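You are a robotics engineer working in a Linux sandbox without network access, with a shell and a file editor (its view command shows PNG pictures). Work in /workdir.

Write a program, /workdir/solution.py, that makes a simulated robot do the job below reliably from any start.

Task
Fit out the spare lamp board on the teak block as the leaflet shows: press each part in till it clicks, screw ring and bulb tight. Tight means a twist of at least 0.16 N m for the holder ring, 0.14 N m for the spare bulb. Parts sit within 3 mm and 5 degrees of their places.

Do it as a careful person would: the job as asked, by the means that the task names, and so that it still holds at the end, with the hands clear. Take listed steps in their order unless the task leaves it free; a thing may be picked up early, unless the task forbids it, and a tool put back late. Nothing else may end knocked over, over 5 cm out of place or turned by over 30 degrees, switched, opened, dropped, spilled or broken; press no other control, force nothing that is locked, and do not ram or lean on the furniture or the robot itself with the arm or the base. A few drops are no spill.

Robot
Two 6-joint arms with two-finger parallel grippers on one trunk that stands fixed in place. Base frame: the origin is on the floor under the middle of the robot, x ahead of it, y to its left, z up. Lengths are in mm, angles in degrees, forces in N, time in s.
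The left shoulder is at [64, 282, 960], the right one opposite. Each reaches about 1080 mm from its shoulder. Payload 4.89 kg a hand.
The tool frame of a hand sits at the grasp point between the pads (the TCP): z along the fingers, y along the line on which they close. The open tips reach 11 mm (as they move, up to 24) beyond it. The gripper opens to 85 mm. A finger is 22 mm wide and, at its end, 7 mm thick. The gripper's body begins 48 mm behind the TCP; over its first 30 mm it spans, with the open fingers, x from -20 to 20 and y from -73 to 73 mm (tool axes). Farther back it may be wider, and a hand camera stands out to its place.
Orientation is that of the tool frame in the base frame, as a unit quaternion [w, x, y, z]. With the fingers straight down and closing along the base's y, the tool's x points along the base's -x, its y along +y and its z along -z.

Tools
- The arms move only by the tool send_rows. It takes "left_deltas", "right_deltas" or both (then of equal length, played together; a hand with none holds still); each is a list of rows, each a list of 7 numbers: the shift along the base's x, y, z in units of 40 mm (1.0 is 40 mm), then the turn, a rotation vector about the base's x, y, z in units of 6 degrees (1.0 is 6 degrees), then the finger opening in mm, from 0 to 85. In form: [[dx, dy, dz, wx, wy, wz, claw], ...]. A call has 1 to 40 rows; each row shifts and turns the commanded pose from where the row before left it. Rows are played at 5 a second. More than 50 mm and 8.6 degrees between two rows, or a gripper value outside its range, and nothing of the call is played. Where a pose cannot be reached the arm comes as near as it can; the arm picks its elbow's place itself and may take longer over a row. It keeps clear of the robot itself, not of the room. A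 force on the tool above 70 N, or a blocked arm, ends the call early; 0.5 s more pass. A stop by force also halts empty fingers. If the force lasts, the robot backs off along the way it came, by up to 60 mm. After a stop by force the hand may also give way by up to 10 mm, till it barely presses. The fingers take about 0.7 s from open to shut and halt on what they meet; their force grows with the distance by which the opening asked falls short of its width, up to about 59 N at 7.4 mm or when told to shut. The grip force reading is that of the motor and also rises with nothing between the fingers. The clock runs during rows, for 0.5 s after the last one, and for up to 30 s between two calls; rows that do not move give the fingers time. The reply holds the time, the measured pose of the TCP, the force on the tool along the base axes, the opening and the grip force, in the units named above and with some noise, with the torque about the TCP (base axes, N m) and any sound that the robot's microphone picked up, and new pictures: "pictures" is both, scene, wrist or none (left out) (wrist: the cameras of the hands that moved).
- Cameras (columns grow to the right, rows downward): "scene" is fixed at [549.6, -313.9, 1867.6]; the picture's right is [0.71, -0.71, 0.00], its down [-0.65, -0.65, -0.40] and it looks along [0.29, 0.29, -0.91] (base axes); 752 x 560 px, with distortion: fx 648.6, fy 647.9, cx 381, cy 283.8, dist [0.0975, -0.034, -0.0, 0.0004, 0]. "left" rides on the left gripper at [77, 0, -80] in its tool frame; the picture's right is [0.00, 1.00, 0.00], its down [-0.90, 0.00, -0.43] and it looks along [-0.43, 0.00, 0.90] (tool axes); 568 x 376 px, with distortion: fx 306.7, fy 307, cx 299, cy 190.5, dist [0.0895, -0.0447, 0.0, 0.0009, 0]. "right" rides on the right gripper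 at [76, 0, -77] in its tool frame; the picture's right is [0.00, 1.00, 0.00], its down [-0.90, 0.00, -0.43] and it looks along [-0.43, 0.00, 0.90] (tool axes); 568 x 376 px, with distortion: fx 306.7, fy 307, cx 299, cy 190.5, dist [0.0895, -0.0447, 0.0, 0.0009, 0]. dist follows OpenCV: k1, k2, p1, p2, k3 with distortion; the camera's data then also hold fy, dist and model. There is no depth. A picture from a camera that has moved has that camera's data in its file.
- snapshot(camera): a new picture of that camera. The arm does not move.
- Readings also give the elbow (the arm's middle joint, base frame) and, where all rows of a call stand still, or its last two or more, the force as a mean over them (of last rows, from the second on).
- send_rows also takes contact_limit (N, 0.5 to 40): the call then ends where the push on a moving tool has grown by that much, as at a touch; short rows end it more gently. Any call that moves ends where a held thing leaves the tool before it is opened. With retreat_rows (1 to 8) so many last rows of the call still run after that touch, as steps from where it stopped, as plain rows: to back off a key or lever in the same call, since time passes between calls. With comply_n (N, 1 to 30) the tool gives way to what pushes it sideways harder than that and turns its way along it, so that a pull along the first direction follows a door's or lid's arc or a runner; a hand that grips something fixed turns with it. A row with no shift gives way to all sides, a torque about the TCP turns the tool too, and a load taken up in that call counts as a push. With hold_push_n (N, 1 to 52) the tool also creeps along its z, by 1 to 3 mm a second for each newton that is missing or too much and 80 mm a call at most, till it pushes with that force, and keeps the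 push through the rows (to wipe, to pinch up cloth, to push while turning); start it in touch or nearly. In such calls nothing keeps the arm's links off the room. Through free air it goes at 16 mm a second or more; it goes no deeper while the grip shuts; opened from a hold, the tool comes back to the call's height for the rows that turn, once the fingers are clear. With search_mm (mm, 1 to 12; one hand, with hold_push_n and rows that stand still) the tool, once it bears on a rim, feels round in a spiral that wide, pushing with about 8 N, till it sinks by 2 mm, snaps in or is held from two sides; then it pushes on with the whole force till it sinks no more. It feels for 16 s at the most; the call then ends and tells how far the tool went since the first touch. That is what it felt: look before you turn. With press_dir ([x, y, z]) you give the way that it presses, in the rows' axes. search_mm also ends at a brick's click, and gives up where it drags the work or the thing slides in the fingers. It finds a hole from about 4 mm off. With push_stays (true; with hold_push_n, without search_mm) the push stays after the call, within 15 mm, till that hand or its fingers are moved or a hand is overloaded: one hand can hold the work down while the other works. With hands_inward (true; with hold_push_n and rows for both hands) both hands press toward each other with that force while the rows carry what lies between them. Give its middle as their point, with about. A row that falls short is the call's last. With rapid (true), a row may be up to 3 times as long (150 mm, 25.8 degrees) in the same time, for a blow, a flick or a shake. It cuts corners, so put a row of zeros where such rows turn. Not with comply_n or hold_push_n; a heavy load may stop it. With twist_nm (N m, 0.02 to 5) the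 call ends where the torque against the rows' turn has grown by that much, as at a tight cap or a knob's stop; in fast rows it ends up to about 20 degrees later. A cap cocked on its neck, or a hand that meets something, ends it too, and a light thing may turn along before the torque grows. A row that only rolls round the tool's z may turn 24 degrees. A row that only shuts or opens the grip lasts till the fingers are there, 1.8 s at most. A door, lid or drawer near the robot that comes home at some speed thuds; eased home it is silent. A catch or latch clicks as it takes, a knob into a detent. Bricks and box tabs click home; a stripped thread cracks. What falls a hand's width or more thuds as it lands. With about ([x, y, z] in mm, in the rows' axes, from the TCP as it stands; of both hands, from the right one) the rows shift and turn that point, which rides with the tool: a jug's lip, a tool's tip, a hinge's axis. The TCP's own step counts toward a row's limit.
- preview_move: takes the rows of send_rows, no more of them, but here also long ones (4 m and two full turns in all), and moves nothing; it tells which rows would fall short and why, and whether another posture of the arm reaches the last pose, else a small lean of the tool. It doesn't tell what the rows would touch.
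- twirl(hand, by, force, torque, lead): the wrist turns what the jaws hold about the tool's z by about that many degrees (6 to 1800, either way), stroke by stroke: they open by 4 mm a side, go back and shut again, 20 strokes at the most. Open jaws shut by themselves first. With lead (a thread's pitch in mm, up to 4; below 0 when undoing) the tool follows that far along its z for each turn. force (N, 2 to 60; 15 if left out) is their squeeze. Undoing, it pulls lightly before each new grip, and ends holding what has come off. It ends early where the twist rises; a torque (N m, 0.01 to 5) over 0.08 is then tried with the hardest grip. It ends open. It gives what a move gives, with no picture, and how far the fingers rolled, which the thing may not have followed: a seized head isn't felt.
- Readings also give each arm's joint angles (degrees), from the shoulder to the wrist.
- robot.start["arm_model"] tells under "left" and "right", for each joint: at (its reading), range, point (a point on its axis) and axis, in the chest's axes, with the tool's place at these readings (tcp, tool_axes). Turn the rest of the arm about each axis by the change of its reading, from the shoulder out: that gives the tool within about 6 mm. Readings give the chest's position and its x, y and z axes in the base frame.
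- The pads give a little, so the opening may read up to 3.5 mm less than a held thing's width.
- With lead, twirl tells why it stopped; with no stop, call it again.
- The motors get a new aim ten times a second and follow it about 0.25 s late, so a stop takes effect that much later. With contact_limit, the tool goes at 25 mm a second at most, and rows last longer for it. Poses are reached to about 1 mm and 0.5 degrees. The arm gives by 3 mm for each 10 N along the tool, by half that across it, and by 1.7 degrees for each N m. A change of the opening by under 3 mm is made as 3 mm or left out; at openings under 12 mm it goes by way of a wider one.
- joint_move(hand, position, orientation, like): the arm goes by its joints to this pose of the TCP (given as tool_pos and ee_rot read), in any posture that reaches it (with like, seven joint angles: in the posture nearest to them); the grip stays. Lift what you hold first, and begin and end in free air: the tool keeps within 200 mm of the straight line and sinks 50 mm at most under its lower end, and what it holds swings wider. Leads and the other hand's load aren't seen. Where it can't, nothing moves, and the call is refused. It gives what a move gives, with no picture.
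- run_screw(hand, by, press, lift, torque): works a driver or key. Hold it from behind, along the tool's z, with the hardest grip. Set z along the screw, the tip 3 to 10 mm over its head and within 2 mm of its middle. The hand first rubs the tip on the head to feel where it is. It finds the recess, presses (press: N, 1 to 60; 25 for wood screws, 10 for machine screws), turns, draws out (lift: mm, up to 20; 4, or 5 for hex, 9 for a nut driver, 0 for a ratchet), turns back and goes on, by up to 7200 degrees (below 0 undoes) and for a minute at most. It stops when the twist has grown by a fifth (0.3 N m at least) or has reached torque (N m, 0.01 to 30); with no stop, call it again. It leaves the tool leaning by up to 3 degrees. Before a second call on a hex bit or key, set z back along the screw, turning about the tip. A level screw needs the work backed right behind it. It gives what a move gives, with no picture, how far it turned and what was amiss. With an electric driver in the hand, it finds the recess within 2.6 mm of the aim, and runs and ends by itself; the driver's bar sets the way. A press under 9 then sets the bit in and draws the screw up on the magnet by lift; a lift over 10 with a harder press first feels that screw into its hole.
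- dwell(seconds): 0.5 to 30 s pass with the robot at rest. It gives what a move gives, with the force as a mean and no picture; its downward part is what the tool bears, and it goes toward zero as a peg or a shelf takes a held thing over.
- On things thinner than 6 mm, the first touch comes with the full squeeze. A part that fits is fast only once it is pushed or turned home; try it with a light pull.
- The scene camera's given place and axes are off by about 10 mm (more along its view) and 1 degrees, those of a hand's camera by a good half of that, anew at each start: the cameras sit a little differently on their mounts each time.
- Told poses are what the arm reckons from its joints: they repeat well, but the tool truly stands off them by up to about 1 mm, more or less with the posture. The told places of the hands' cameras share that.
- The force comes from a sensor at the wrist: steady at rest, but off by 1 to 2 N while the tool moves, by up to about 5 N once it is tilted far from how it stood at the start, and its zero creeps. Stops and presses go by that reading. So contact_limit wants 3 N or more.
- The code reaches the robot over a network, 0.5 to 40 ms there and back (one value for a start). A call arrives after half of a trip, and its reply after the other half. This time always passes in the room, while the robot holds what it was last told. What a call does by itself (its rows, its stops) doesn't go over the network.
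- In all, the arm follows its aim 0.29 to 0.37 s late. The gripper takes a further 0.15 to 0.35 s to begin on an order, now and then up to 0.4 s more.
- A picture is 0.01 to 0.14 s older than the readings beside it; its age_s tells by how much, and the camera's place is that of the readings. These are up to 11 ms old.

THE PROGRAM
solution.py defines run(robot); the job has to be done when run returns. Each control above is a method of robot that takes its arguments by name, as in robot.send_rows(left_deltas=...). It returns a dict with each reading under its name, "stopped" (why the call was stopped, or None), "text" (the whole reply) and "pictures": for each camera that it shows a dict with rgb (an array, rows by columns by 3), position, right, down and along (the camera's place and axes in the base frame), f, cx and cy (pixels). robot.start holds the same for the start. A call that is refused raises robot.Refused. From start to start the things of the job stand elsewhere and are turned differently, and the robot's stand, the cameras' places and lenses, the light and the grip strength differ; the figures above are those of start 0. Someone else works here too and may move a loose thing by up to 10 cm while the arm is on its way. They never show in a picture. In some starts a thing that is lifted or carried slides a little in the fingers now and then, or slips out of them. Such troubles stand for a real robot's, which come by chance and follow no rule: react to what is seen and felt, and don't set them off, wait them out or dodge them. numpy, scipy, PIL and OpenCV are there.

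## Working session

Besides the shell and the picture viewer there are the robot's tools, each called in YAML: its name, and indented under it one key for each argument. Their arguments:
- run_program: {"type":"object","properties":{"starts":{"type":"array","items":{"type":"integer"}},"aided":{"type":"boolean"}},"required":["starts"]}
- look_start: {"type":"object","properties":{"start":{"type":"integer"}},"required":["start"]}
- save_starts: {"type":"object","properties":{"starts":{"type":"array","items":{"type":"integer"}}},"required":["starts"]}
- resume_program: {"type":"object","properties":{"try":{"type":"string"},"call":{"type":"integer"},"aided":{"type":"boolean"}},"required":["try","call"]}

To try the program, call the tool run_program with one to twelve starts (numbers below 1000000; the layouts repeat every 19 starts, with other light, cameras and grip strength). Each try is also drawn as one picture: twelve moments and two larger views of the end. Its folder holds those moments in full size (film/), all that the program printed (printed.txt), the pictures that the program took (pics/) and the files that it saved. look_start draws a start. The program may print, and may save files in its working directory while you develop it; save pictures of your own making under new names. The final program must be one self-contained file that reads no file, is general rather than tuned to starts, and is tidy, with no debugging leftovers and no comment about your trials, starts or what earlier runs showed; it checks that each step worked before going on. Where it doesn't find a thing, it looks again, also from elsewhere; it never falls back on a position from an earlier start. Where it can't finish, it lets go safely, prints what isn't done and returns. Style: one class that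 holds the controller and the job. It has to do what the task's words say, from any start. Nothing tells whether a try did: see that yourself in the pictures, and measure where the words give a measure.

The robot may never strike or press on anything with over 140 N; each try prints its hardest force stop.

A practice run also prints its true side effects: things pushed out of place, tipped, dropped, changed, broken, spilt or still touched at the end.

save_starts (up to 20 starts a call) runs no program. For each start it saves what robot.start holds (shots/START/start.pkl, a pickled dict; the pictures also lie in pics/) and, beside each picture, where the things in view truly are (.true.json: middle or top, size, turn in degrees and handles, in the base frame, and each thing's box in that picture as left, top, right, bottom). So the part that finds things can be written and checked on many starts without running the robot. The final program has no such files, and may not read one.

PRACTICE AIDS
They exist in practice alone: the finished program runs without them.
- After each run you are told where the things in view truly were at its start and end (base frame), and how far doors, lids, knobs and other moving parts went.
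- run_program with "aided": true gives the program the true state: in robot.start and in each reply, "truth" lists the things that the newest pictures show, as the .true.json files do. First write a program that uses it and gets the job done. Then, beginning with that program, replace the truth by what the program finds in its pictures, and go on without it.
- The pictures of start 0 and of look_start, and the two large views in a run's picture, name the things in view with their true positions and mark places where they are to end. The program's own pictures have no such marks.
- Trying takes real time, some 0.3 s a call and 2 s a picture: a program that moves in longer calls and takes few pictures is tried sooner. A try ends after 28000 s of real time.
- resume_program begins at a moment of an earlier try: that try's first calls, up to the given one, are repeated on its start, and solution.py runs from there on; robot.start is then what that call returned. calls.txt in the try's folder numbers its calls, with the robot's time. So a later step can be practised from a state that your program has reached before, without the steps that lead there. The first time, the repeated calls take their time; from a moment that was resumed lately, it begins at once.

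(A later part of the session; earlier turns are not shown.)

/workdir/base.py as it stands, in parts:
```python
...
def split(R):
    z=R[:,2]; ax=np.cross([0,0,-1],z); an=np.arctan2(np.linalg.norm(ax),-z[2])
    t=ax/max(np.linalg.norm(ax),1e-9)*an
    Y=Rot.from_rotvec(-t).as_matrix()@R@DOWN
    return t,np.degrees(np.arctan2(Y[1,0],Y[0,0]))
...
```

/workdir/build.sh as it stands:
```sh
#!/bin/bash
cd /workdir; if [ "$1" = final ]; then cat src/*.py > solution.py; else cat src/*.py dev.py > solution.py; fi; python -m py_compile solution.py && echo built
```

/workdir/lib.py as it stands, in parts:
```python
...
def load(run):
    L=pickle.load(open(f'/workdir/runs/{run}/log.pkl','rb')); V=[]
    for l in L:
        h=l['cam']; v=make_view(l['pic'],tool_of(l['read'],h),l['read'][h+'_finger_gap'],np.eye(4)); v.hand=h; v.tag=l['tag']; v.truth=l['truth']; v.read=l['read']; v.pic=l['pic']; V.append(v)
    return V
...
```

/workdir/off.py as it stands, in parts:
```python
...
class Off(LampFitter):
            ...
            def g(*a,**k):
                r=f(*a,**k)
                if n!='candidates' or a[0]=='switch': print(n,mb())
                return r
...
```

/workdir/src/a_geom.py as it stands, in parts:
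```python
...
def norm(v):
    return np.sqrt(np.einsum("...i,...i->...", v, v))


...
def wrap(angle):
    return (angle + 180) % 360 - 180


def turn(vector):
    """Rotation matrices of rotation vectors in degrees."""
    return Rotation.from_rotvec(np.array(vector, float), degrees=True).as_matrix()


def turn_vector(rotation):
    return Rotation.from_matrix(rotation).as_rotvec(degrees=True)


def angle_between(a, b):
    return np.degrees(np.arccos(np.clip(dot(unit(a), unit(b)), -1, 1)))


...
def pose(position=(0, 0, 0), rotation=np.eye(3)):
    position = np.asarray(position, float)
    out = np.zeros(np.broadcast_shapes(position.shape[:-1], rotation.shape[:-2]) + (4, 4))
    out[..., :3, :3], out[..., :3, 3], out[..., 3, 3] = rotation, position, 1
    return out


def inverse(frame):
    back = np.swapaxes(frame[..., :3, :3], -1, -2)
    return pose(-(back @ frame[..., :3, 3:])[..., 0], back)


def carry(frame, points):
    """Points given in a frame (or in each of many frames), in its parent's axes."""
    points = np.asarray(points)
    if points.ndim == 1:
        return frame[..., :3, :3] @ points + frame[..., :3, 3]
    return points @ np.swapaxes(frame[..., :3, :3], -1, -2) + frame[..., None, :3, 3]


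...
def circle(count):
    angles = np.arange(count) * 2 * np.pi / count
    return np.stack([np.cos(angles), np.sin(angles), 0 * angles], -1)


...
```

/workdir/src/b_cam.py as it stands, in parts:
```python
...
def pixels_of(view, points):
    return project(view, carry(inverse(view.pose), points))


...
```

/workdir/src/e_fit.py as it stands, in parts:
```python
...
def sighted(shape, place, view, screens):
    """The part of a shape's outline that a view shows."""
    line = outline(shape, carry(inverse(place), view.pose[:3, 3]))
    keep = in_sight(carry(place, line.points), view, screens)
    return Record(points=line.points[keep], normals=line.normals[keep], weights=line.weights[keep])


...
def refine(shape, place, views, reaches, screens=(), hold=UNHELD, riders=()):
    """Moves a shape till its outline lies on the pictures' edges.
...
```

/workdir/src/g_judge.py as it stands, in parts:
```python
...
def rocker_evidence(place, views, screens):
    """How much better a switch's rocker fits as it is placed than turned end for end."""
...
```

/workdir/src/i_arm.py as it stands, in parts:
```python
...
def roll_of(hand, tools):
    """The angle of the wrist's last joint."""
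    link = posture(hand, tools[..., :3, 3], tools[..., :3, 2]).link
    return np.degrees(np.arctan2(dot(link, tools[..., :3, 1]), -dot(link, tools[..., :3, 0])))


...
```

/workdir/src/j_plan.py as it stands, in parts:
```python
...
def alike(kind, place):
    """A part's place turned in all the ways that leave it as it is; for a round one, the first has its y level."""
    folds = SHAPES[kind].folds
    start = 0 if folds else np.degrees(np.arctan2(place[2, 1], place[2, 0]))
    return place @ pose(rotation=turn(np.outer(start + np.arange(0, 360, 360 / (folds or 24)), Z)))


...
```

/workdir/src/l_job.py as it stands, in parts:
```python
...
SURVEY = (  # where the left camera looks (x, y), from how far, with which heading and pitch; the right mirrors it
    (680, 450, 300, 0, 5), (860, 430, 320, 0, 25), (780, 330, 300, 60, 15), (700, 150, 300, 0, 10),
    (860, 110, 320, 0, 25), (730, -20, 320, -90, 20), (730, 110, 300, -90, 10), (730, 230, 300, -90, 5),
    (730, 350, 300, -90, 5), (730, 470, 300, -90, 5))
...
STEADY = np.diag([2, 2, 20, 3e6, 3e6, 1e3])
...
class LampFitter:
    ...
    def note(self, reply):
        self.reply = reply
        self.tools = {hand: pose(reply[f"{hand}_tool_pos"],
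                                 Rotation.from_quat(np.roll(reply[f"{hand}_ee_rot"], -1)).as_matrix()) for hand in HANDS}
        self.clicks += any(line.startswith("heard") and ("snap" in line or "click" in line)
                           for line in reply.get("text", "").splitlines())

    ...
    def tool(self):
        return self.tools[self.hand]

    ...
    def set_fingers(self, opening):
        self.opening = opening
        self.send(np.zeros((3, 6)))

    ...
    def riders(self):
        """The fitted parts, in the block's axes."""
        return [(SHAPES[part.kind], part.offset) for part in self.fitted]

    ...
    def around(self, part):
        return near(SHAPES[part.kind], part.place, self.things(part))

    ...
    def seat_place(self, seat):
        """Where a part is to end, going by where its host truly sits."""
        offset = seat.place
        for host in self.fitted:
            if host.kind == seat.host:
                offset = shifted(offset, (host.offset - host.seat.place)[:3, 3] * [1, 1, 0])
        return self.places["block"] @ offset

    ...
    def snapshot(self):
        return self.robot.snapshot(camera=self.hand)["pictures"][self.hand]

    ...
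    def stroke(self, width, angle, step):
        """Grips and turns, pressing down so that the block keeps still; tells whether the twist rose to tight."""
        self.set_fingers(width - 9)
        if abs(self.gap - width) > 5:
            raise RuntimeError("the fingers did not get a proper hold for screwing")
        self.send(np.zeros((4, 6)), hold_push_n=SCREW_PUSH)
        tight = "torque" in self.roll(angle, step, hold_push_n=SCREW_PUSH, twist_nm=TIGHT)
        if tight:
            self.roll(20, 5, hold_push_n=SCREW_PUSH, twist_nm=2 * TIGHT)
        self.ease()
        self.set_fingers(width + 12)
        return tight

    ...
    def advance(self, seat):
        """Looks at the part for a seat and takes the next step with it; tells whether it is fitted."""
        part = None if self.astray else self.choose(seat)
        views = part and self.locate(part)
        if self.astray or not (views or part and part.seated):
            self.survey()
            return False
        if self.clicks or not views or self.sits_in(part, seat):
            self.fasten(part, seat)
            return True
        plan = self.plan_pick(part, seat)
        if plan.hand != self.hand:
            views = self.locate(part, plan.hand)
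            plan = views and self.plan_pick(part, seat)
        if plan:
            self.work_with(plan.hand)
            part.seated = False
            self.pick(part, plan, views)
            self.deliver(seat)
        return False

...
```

```bash
cd /workdir; python - <<'EOF'
def fsub(path, old, new):
    t=open(path).read(); assert t.count(old)==1,(path,old); open(path,'w').write(t.replace(old,new))
fsub('src/l_job.py','''        if abs(self.gap - width) > 5:
''','''        if abs(self.gap - width) > 5:
            self.set_fingers(width + 12)
''')
fsub('src/l_job.py','if self.clicks or not views or self.sits_in(part, seat):','if not views or self.sits_in(part, seat) or self.clicks and not seat.pitch:')
EOF
cat > dev.py <<'EOF'


# ---- development harness (not part of the final program)
import os, pickle, time, json, traceback
np.set_printoptions(precision=1, suppress=True, linewidth=200)
cv2.setNumThreads(1)
NAME={'switch insert':'switch','fan regulator':'regulator','regulator cap':'cap','fuse base':'fuse base','fuse carrier':'carrier','pilot lens':'lens','socket insert':'socket','two pin adaptor':'adaptor','batten holder':'holder','holder ring':'ring','spare bulb':'bulb','teak switch block':'block','switch parts board':'switch board','lamp parts board':'lamp board'}
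def six(T): return np.r_[T[:3,3],turn_vector(T[:3,:3])]
def tl(T): return f"t{angle_between(T[:3,2],-Z):.0f}{'lo' if T[2,0]<-.05 else 'hi'}"
class Proxy:
    def __init__(s,r,n=0): s.r=r; s.n=n; s.start=r.start; s.Refused=r.Refused; s.t=0; s.truth=[]; s.f=open('log.txt','a',buffering=1)
    def __getattr__(s,name):
        def call(**k):
            s.n+=1
            try: o=getattr(s.r,name)(**k)
            except s.Refused as e: s.log(f"REFUSED {name} {e}"); raise
            s.t=o.get('time_s',s.t)
            if name=='snapshot': s.truth=o.get('truth') or []
            ex=[l for l in o['text'].split('\n') if l and not l.startswith(('left_','right_','chest','time_s','truth','stopped','stops so')) and 'joints allow' not in l] if name!='snapshot' else []
            opts={a:b for a,b in k.items() if 'deltas' not in a}
            if name!='snapshot' and (opts or ex or o['stopped']):
                h=k.get('hand') or ('left' if 'left_deltas' in k else 'right')
                s.log(f"      {name} {opts} {o[h+'_tool_pos']} F{o[h+'_wrist_force']} M{o[h+'_wrist_torque'][2]} g{o[h+'_finger_gap']} {(o['stopped'] or '')[:150]} {ex or ''}")
            return o
        return call
    def log(s,m): s.f.write(f"{s.n:4d} {s.t:5.0f} {m}\n")
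def overlay(v,items,name,r=None):
    sc=2; im=cv2.resize(v.rgb,None,fx=sc,fy=sc,interpolation=cv2.INTER_CUBIC)
    for k,(shape,T) in enumerate(items):
        ln=sighted(shape,T,v,items[:k]+items[k+1:])
        for p in (pixels_of(v,carry(T,ln.points))+.5)*sc-.5: cv2.circle(im,(int(p[0]*16),int(p[1]*16)),13,(0,255,0) if k==0 else (0,255,255),-1,cv2.LINE_AA,4)
    cv2.imwrite(name,im[...,::-1],[cv2.IMWRITE_JPEG_QUALITY,80])
class Dev(LampFitter):
    STATE=('hand','opening','clicks','surveys','table','room','bare','places','loose','fitted','waiting','last','tries','headroom','astray')
    def L(s,m): s.robot.log(m)
    def err(s,kind,T):
        c=[t for t in s.robot.truth if NAME.get(t['name'])==kind]
        if not c: return ''
        t=min(c,key=lambda t:norm(T[:3,3]-t['centre'])); e=T[:3,3]-t['centre']; dt=angle_between(T[:3,2],Z)-t['tilt']
        if kind=='ring' and abs(dt)>90: dt=180-angle_between(T[:3,2],Z)-t['tilt']
        dy=wrap(np.degrees(np.arctan2(T[1,0],T[0,0]))-t['yaw']) if t['tilt']<45 and SHAPES[kind].folds==1 else 0
        return f" err{e} {dt:.0f} {dy:.0f}"+(' WRONG' if norm(e)>3.5 or abs(dt)>6 or abs(dy)>6 else '')
    def look(s):
        v=super().look(); v.n=s.robot.n
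        pickle.dump(dict(n=v.n,hand=s.hand,tool=s.tool,gap=s.gap,jpg=cv2.imencode('.png',v.rgb)[1],truth=s.robot.truth,view={k:getattr(v,k) for k in('told','pose','fx','fy','cx','cy','lens')},places=dict(s.places),table=s.table,riders=[(p.kind,p.offset) for p in s.fitted],load=s.load and (s.load.part.kind,s.load.grip,s.load.width),loose=[(p.kind,p.place) for p in s.loose]),open(f'v/{v.n:04d}.pkl','wb'))
        return v
    def survey(s):
        t=time.process_time(); super().survey()
        s.L(f"survey cpu{time.process_time()-t:.0f} tables {[round(float(c.table),1) for c in s.cameras.values()]} block {six(s.places['block'])} "+' '.join(f"{p.kind[:4]}{p.score:.2f}" for p in s.loose)+f" missing {len(s.waiting)-len(s.loose)}")
        pickle.dump(s.cameras,open('cameras.pkl','wb'))
    def locate(s,part,hand=None):
        old=part.place; views=super().locate(part,hand)
        s.L(f"  locate {part.kind} {s.hand} "+(f"{part.place[:3,3]} up{part.place[2,:3].round(2).tolist()} score {part.score:.2f} moved {norm((part.place-old)[:3,3]):.1f} {angle_between(part.place[:3,2],old[:3,2]):.0f}deg"+(f" rocker {rocker_evidence(part.place,views,s.around(part)):.0f}" if part.kind=='switch' else '') if views else 'LOST')+s.err(part.kind,part.place))
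        return views
    def sits_in(s,part,seat):
        r=super().sits_in(part,seat); o=inverse(s.seat_place(seat))@alike(part.kind,part.place); o=o[o[:,0,0].argmax()]
        if norm(o[:3,3])<40: s.L(f"  sits {r} {six(o)}")
        return r
    def plan_pick(s,part,seat):
        t=time.process_time(); p=super().plan_pick(part,seat); s.L(f"  plan {p.hand} {tl(part.place@p.tool)} w{p.width} open{p.opening} cost {p.cost:.1f} stops {len(p.stops)} cpu{time.process_time()-t:.1f}"); return p
    def pick(s,part,plan,views):
        old=part.place
        try: super().pick(part,plan,views)
        finally: s.L(f"  pick gap {s.gap} hover-correction {six(inverse(old)@part.place)}")
        s.load.first=s.load.grip
    def next_stop(s,seat):
        place,final=super().next_stop(seat); s.L(f"  stop {'SEAT' if final else 'hop'} {place[:3,3]} up{place[2,:3].round(1).tolist()} {tl(place@inverse(s.load.grip))}"+(f" depth {seat.depth-(place-s.seat_place(seat))[2,3]:.1f}" if final else '')); return place,final
    def regard_load(s,v):
        fits=super().regard_load(v); g,f=s.load.grip,s.load.first
        s.L(f"    load d{(g-f)[:3,3]} r{turn_vector(g[:3,:3]@f[:3,:3].T)} scores {[round(x.score,2) for x in fits]}"+s.err(s.load.part.kind,s.tool@g))
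    def refit_block(s,views,screens=()):
        old=s.places['block']; r=super().refit_block(views,screens); new=s.places['block']; q=s.waiting[0].place[:3,3]
        s.L(f"    block {r} found {refine(BLOCK,new,views,(1,),screens,STEADY,s.riders())[1]:.2f} d{carry(new,q)-carry(old,q)} r{turn_vector(new[:3,:3]@old[:3,:3].T).round(2).tolist()}"+s.err('block',new)); return r
    def line_up(s,place):
        n=s.robot.n; super().line_up(place); s.L(f"    lined up in {s.robot.n-n} off {carry(place-s.tool@s.load.grip,-SHAPES[s.load.part.kind].middle)}")
    def sink(s,place,least):
        n=s.robot.n; r=super().sink(place,least); s.L(f"    sink {r} calls {s.robot.n-n} at {(s.tool@s.load.grip-place)[:3,3]} least {least:.1f}"); return r
    def feel(s,goal,force,step=4.5):
        r=super().feel(goal,force,step)
        if r: s.L(f"    feel short {r:.1f} off {(s.tool-goal)[:3,3]}")
        return r
    def stroke(s,w,a,step):
        r0=roll_of(s.hand,s.tool); r=super().stroke(w,a,step); s.L(f"    stroke {r} {r0:.0f}>{roll_of(s.hand,s.tool):.0f} of {a}"); return r
    def advance(s,seat):
        pickle.dump({k:getattr(s,k) for k in s.STATE},open(f'st/{s.robot.n:04d}.pkl','wb'))
        s.L(f"advance {seat.kind}")
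        try: return super().advance(seat)
        except RuntimeError as e: s.L(f"TROUBLE {e}"); raise
    def fit(s,seat):
        t=s.robot.t; ok=super().fit(seat); s.L(f"{'DONE' if ok else 'FAILED'} {seat.kind} {s.robot.t-t:.0f}s cpu {time.process_time():.0f}")
        if not ok:
            s.failed+=1
            if s.last: s.last.tries=99
        return ok or s.failed<2
    def verdict(s):
        T=s.robot.snapshot(camera='scene').get('truth')
        if not T: return
        b=[t for t in T if NAME.get(t['name'])=='block'][0]; B=pose(b['centre'],turn(b['yaw']*Z)); out=[]
        for seat in SEATS:
            P=B@seat.place; c=[t for t in T if NAME.get(t['name'])==seat.kind]
            if not c: out.append(seat.kind+' unseen'); continue
            t=min(c,key=lambda t:norm(P[:3,3]-t['centre'])); e=t['centre']-P[:3,3]; f=SHAPES[seat.kind].folds
            dy=wrap((t['yaw']-b['yaw'])*f)/f if f else 0; tilt=min(t['tilt'],180-t['tilt']) if seat.kind=='ring' else t['tilt']
            if norm(e[:2])>2.5 or abs(e[2])>0.9 or abs(dy)>3 or tilt>3: out.append(f"{seat.kind} {e} yaw {dy:.0f} tilt {tilt}")
        b0=[t for t in s.robot.start['truth'] if NAME.get(t['name'])=='block'][0]
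        s.L(f"VERDICT {out or 'all in place'} block moved {norm(np.subtract(b['centre'],b0['centre'])):.0f} turned {wrap(b['yaw']-b0['yaw']):.0f}")
def run(robot):
    for d in('v','st'): os.makedirs(d,exist_ok=True)
    job=Dev(Proxy(robot)); job.failed=0
    import builtins; globals()['print']=lambda *a: job.L('PRINT '+' '.join(map(str,a))[:60]) if 'drawing' in str(a) or 'itted' in str(a) else None
    try:
        if robot.start['time_s']>1:
            src,n,steps=open('/workdir/resume.txt').read().split(); job.robot.n=int(n)
            job.cameras=pickle.load(open(f'/workdir/runs/{src}/cameras.pkl','rb')); pickle.dump(job.cameras,open('cameras.pkl','wb'))
            for k,v in pickle.load(open(f'/workdir/runs/{src}/st/{int(n):04d}.pkl','rb')).items(): setattr(job,k,v)
            if 'left_tool_pos' not in robot.start: job.note(job.robot.dwell(seconds=.5))
            for k in range(int(steps)):
                if job.waiting: job.fit(job.waiting[0]); job.waiting.pop(0)
        else: job.run(); job.verdict()
    except Exception: job.L('CRASH '+traceback.format_exc())
    import resource; job.L(f"END cpu {time.process_time():.0f} MB {resource.getrusage(0).ru_maxrss//1024}")
EOF
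cat > sm.py <<'EOF'
import sys,re,glob
for d in sorted(sum([glob.glob(f'/workdir/runs/{a}*') for a in sys.argv[1:]],[]),key=lambda d:(d.split('_')[0],int(d.split('start')[1]))):
    out=[]; cur=[]; t=n=0
    for l in open(d+'/log.txt'):
        m=re.match(r' *(\d+) +(\d+) +(.*)',l)
        if not m: cur.append(l.strip()[:100]); continue
        n,t,x=int(m[1]),int(m[2]),m[3]
        if x.startswith('survey'): cur.append(f"SURVEY(m{x.split()[-1]})" if x[-2:]!=' 0' or n>60 else '')
        elif x.startswith('stop hop'): cur.append('h')
        elif x.startswith('sink'):
            c=int(x.split()[3]); cur.append({1:'',2:'p'}.get(c,'S') if 'True' in x else f'MISS@{n}')
        elif x.startswith('TROUBLE'): cur.append(f"<{n}:{re.sub(r'\bthe ','',x[8:])[:44]}>")
        elif 'LOST' in x: cur.append(f'LOST@{n}')
        elif 'WRONG' in x: cur.append(f'W{x.split()[0][:3]}@{n}')
        elif 'passed its limit' in x: cur.append(f'70N@{n}')
        elif 'thud' in x or 'crack' in x: cur.append(f'{re.search("thud|crack",x)[0]}@{n}')
        elif x.startswith(('DONE','FAILED')):
            cur=[c for c in cur if c]
            if cur or x[0]=='F': out.append(('FAILED ' if x[0]=='F' else '')+x.split()[1][:4]+':'+','.join(cur))
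            cur=[]
        elif x.startswith(('VERDICT','END','CRASH','REFUSED','PRINT w')): cur.append(x[:200])
    print(d.split('/')[-1],f't{t} n{n}',' | '.join(out),' '.join(cur))
EOF
./build.sh; python off.py 2>&1 | tr '\n' ' '
```

```text
built
[160/160MB 1s] [162/162MB 1s] calibrate [316/218MB 4s] calibrate [318/221MB 7s] make_palette [318/221MB 7s] make_palette [318/221MB 7s] evidence [318/222MB 7s] make_palette [318/305MB 8s] make_palette [318/308MB 8s] evidence [396/396MB 9s] candidates [451/343MB 16s] discover [451/306MB 30s] room_heights [464/306MB 31s] [464/306MB 31s] chain [464/306MB 32s] switch [464/306MB 32s] chain [464/306MB 32s] socket [464/306MB 32s] chain [464/306MB 33s] regulator [464/306MB 33s] chain [464/306MB 34s] holder [464/306MB 34s] chain [464/306MB 35s] fuse base [464/306MB 35s] chain [464/306MB 36s] chain [464/306MB 38s] lens [464/306MB 38s] chain [464/306MB 39s] chain [464/306MB 42s] carrier [464/306MB 42s] chain [464/306MB 42s] cap [464/306MB 42s] chain [464/306MB 43s] ring [464/306MB 43s] chain [464/306MB 44s] chain [464/306MB 49s] adaptor [464/306MB 49s] chain [464/306MB 49s] bulb [464/306MB 49s] 
```

```bash
cd /workdir && ls -la && wc -l src/*.py
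```

```text
total 10288
drwxr-xr-x  9 agent agent    4096 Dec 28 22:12 .
drwxr-xr-x 22 root  root     4096 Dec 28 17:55 ..
-rw-r--r--  1 agent agent    1700 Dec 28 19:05 P.json
drwxr-xr-x  2 agent agent    4096 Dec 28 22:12 __pycache__
-rw-r--r--  1 agent agent    3152 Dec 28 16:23 base.py
-rwxr-xr-x  1 agent agent     170 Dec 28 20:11 build.sh
-rw-r--r--  1 agent agent    4383 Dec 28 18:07 cal.pkl
-rw-r--r--  1 agent agent    1266 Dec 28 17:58 cal003.pkl
-rw-r--r--  1 agent agent 4387728 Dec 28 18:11 col.npy
-rw-r--r--  1 agent agent     844 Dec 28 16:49 crops.py
-rw-r--r--  1 agent agent    9167 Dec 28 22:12 dev.py
-rw-r--r--  1 agent agent 5805269 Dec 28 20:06 found.pkl
-rw-r--r--  1 agent agent   46531 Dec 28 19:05 init.pkl
-rw-r--r--  1 agent agent     691 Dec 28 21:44 lg.py
-rw-r--r--  1 agent agent     572 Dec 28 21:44 lg2.py
-rw-r--r--  1 agent agent    2239 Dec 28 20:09 lib.py
-rw-r--r--  1 agent agent    3985 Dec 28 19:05 models.py
-rw-r--r--  1 agent agent     564 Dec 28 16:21 mont.py
-rw-r--r--  1 agent agent    1412 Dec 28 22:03 off.py
-rw-r--r--  1 agent agent    2631 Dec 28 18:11 old_height.py
drwxr-xr-x  2 agent agent    4096 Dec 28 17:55 pics
drwxr-xr-x 26 agent agent    4096 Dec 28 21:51 runs
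drwxr-xr-x 21 agent agent    4096 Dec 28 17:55 shots
-rw-r--r--  1 agent agent    1399 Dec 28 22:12 sm.py
-rw-r--r--  1 agent agent  105670 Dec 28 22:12 solution.py
drwxr-xr-x  2 agent agent    4096 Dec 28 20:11 src
drwxr-xr-x  3 agent agent    4096 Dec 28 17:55 start0
-rw-r--r--  1 agent agent     423 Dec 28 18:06 t_cal.py
-rw-r--r--  1 agent agent    1013 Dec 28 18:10 t_col.py
-rw-r--r--  1 agent agent     679 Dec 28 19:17 t_dbg.py
-rw-r--r--  1 agent agent    3318 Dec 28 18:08 t_dims.py
-rw-r--r--  1 agent agent    1052 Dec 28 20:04 t_fail.py
-rw-r--r--  1 agent agent    1009 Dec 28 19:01 t_find.py
-rw-r--r--  1 agent agent    2370 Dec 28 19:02 t_find2.py
-rw-r--r--  1 agent agent     718 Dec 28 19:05 t_find3.py
-rw-r--r--  1 agent agent     553 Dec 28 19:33 t_h.py
-rw-r--r--  1 agent agent    1584 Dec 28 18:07 t_init.py
-rw-r--r--  1 agent agent     466 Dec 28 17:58 t_ortho.py
-rw-r--r--  1 agent agent    2529 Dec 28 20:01 t_plan.py
-rw-r--r--  1 agent agent    1515 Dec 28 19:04 t_refit.py
-rw-r--r--  1 agent agent    1294 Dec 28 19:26 t_sw.py
drwxr-xr-x  2 agent agent    4096 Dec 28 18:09 v
-rw-r--r--  1 agent agent    2708 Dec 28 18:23 xp.py
  103 src/a_geom.py
  150 src/b_cam.py
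  182 src/c_shapes.py
   40 src/d_parts.py
  102 src/e_fit.py
  152 src/f_find.py
  122 src/g_judge.py
   79 src/h_height.py
  154 src/i_arm.py
  169 src/j_plan.py
   34 src/k_seats.py
  626 src/l_job.py
 1913 total
```

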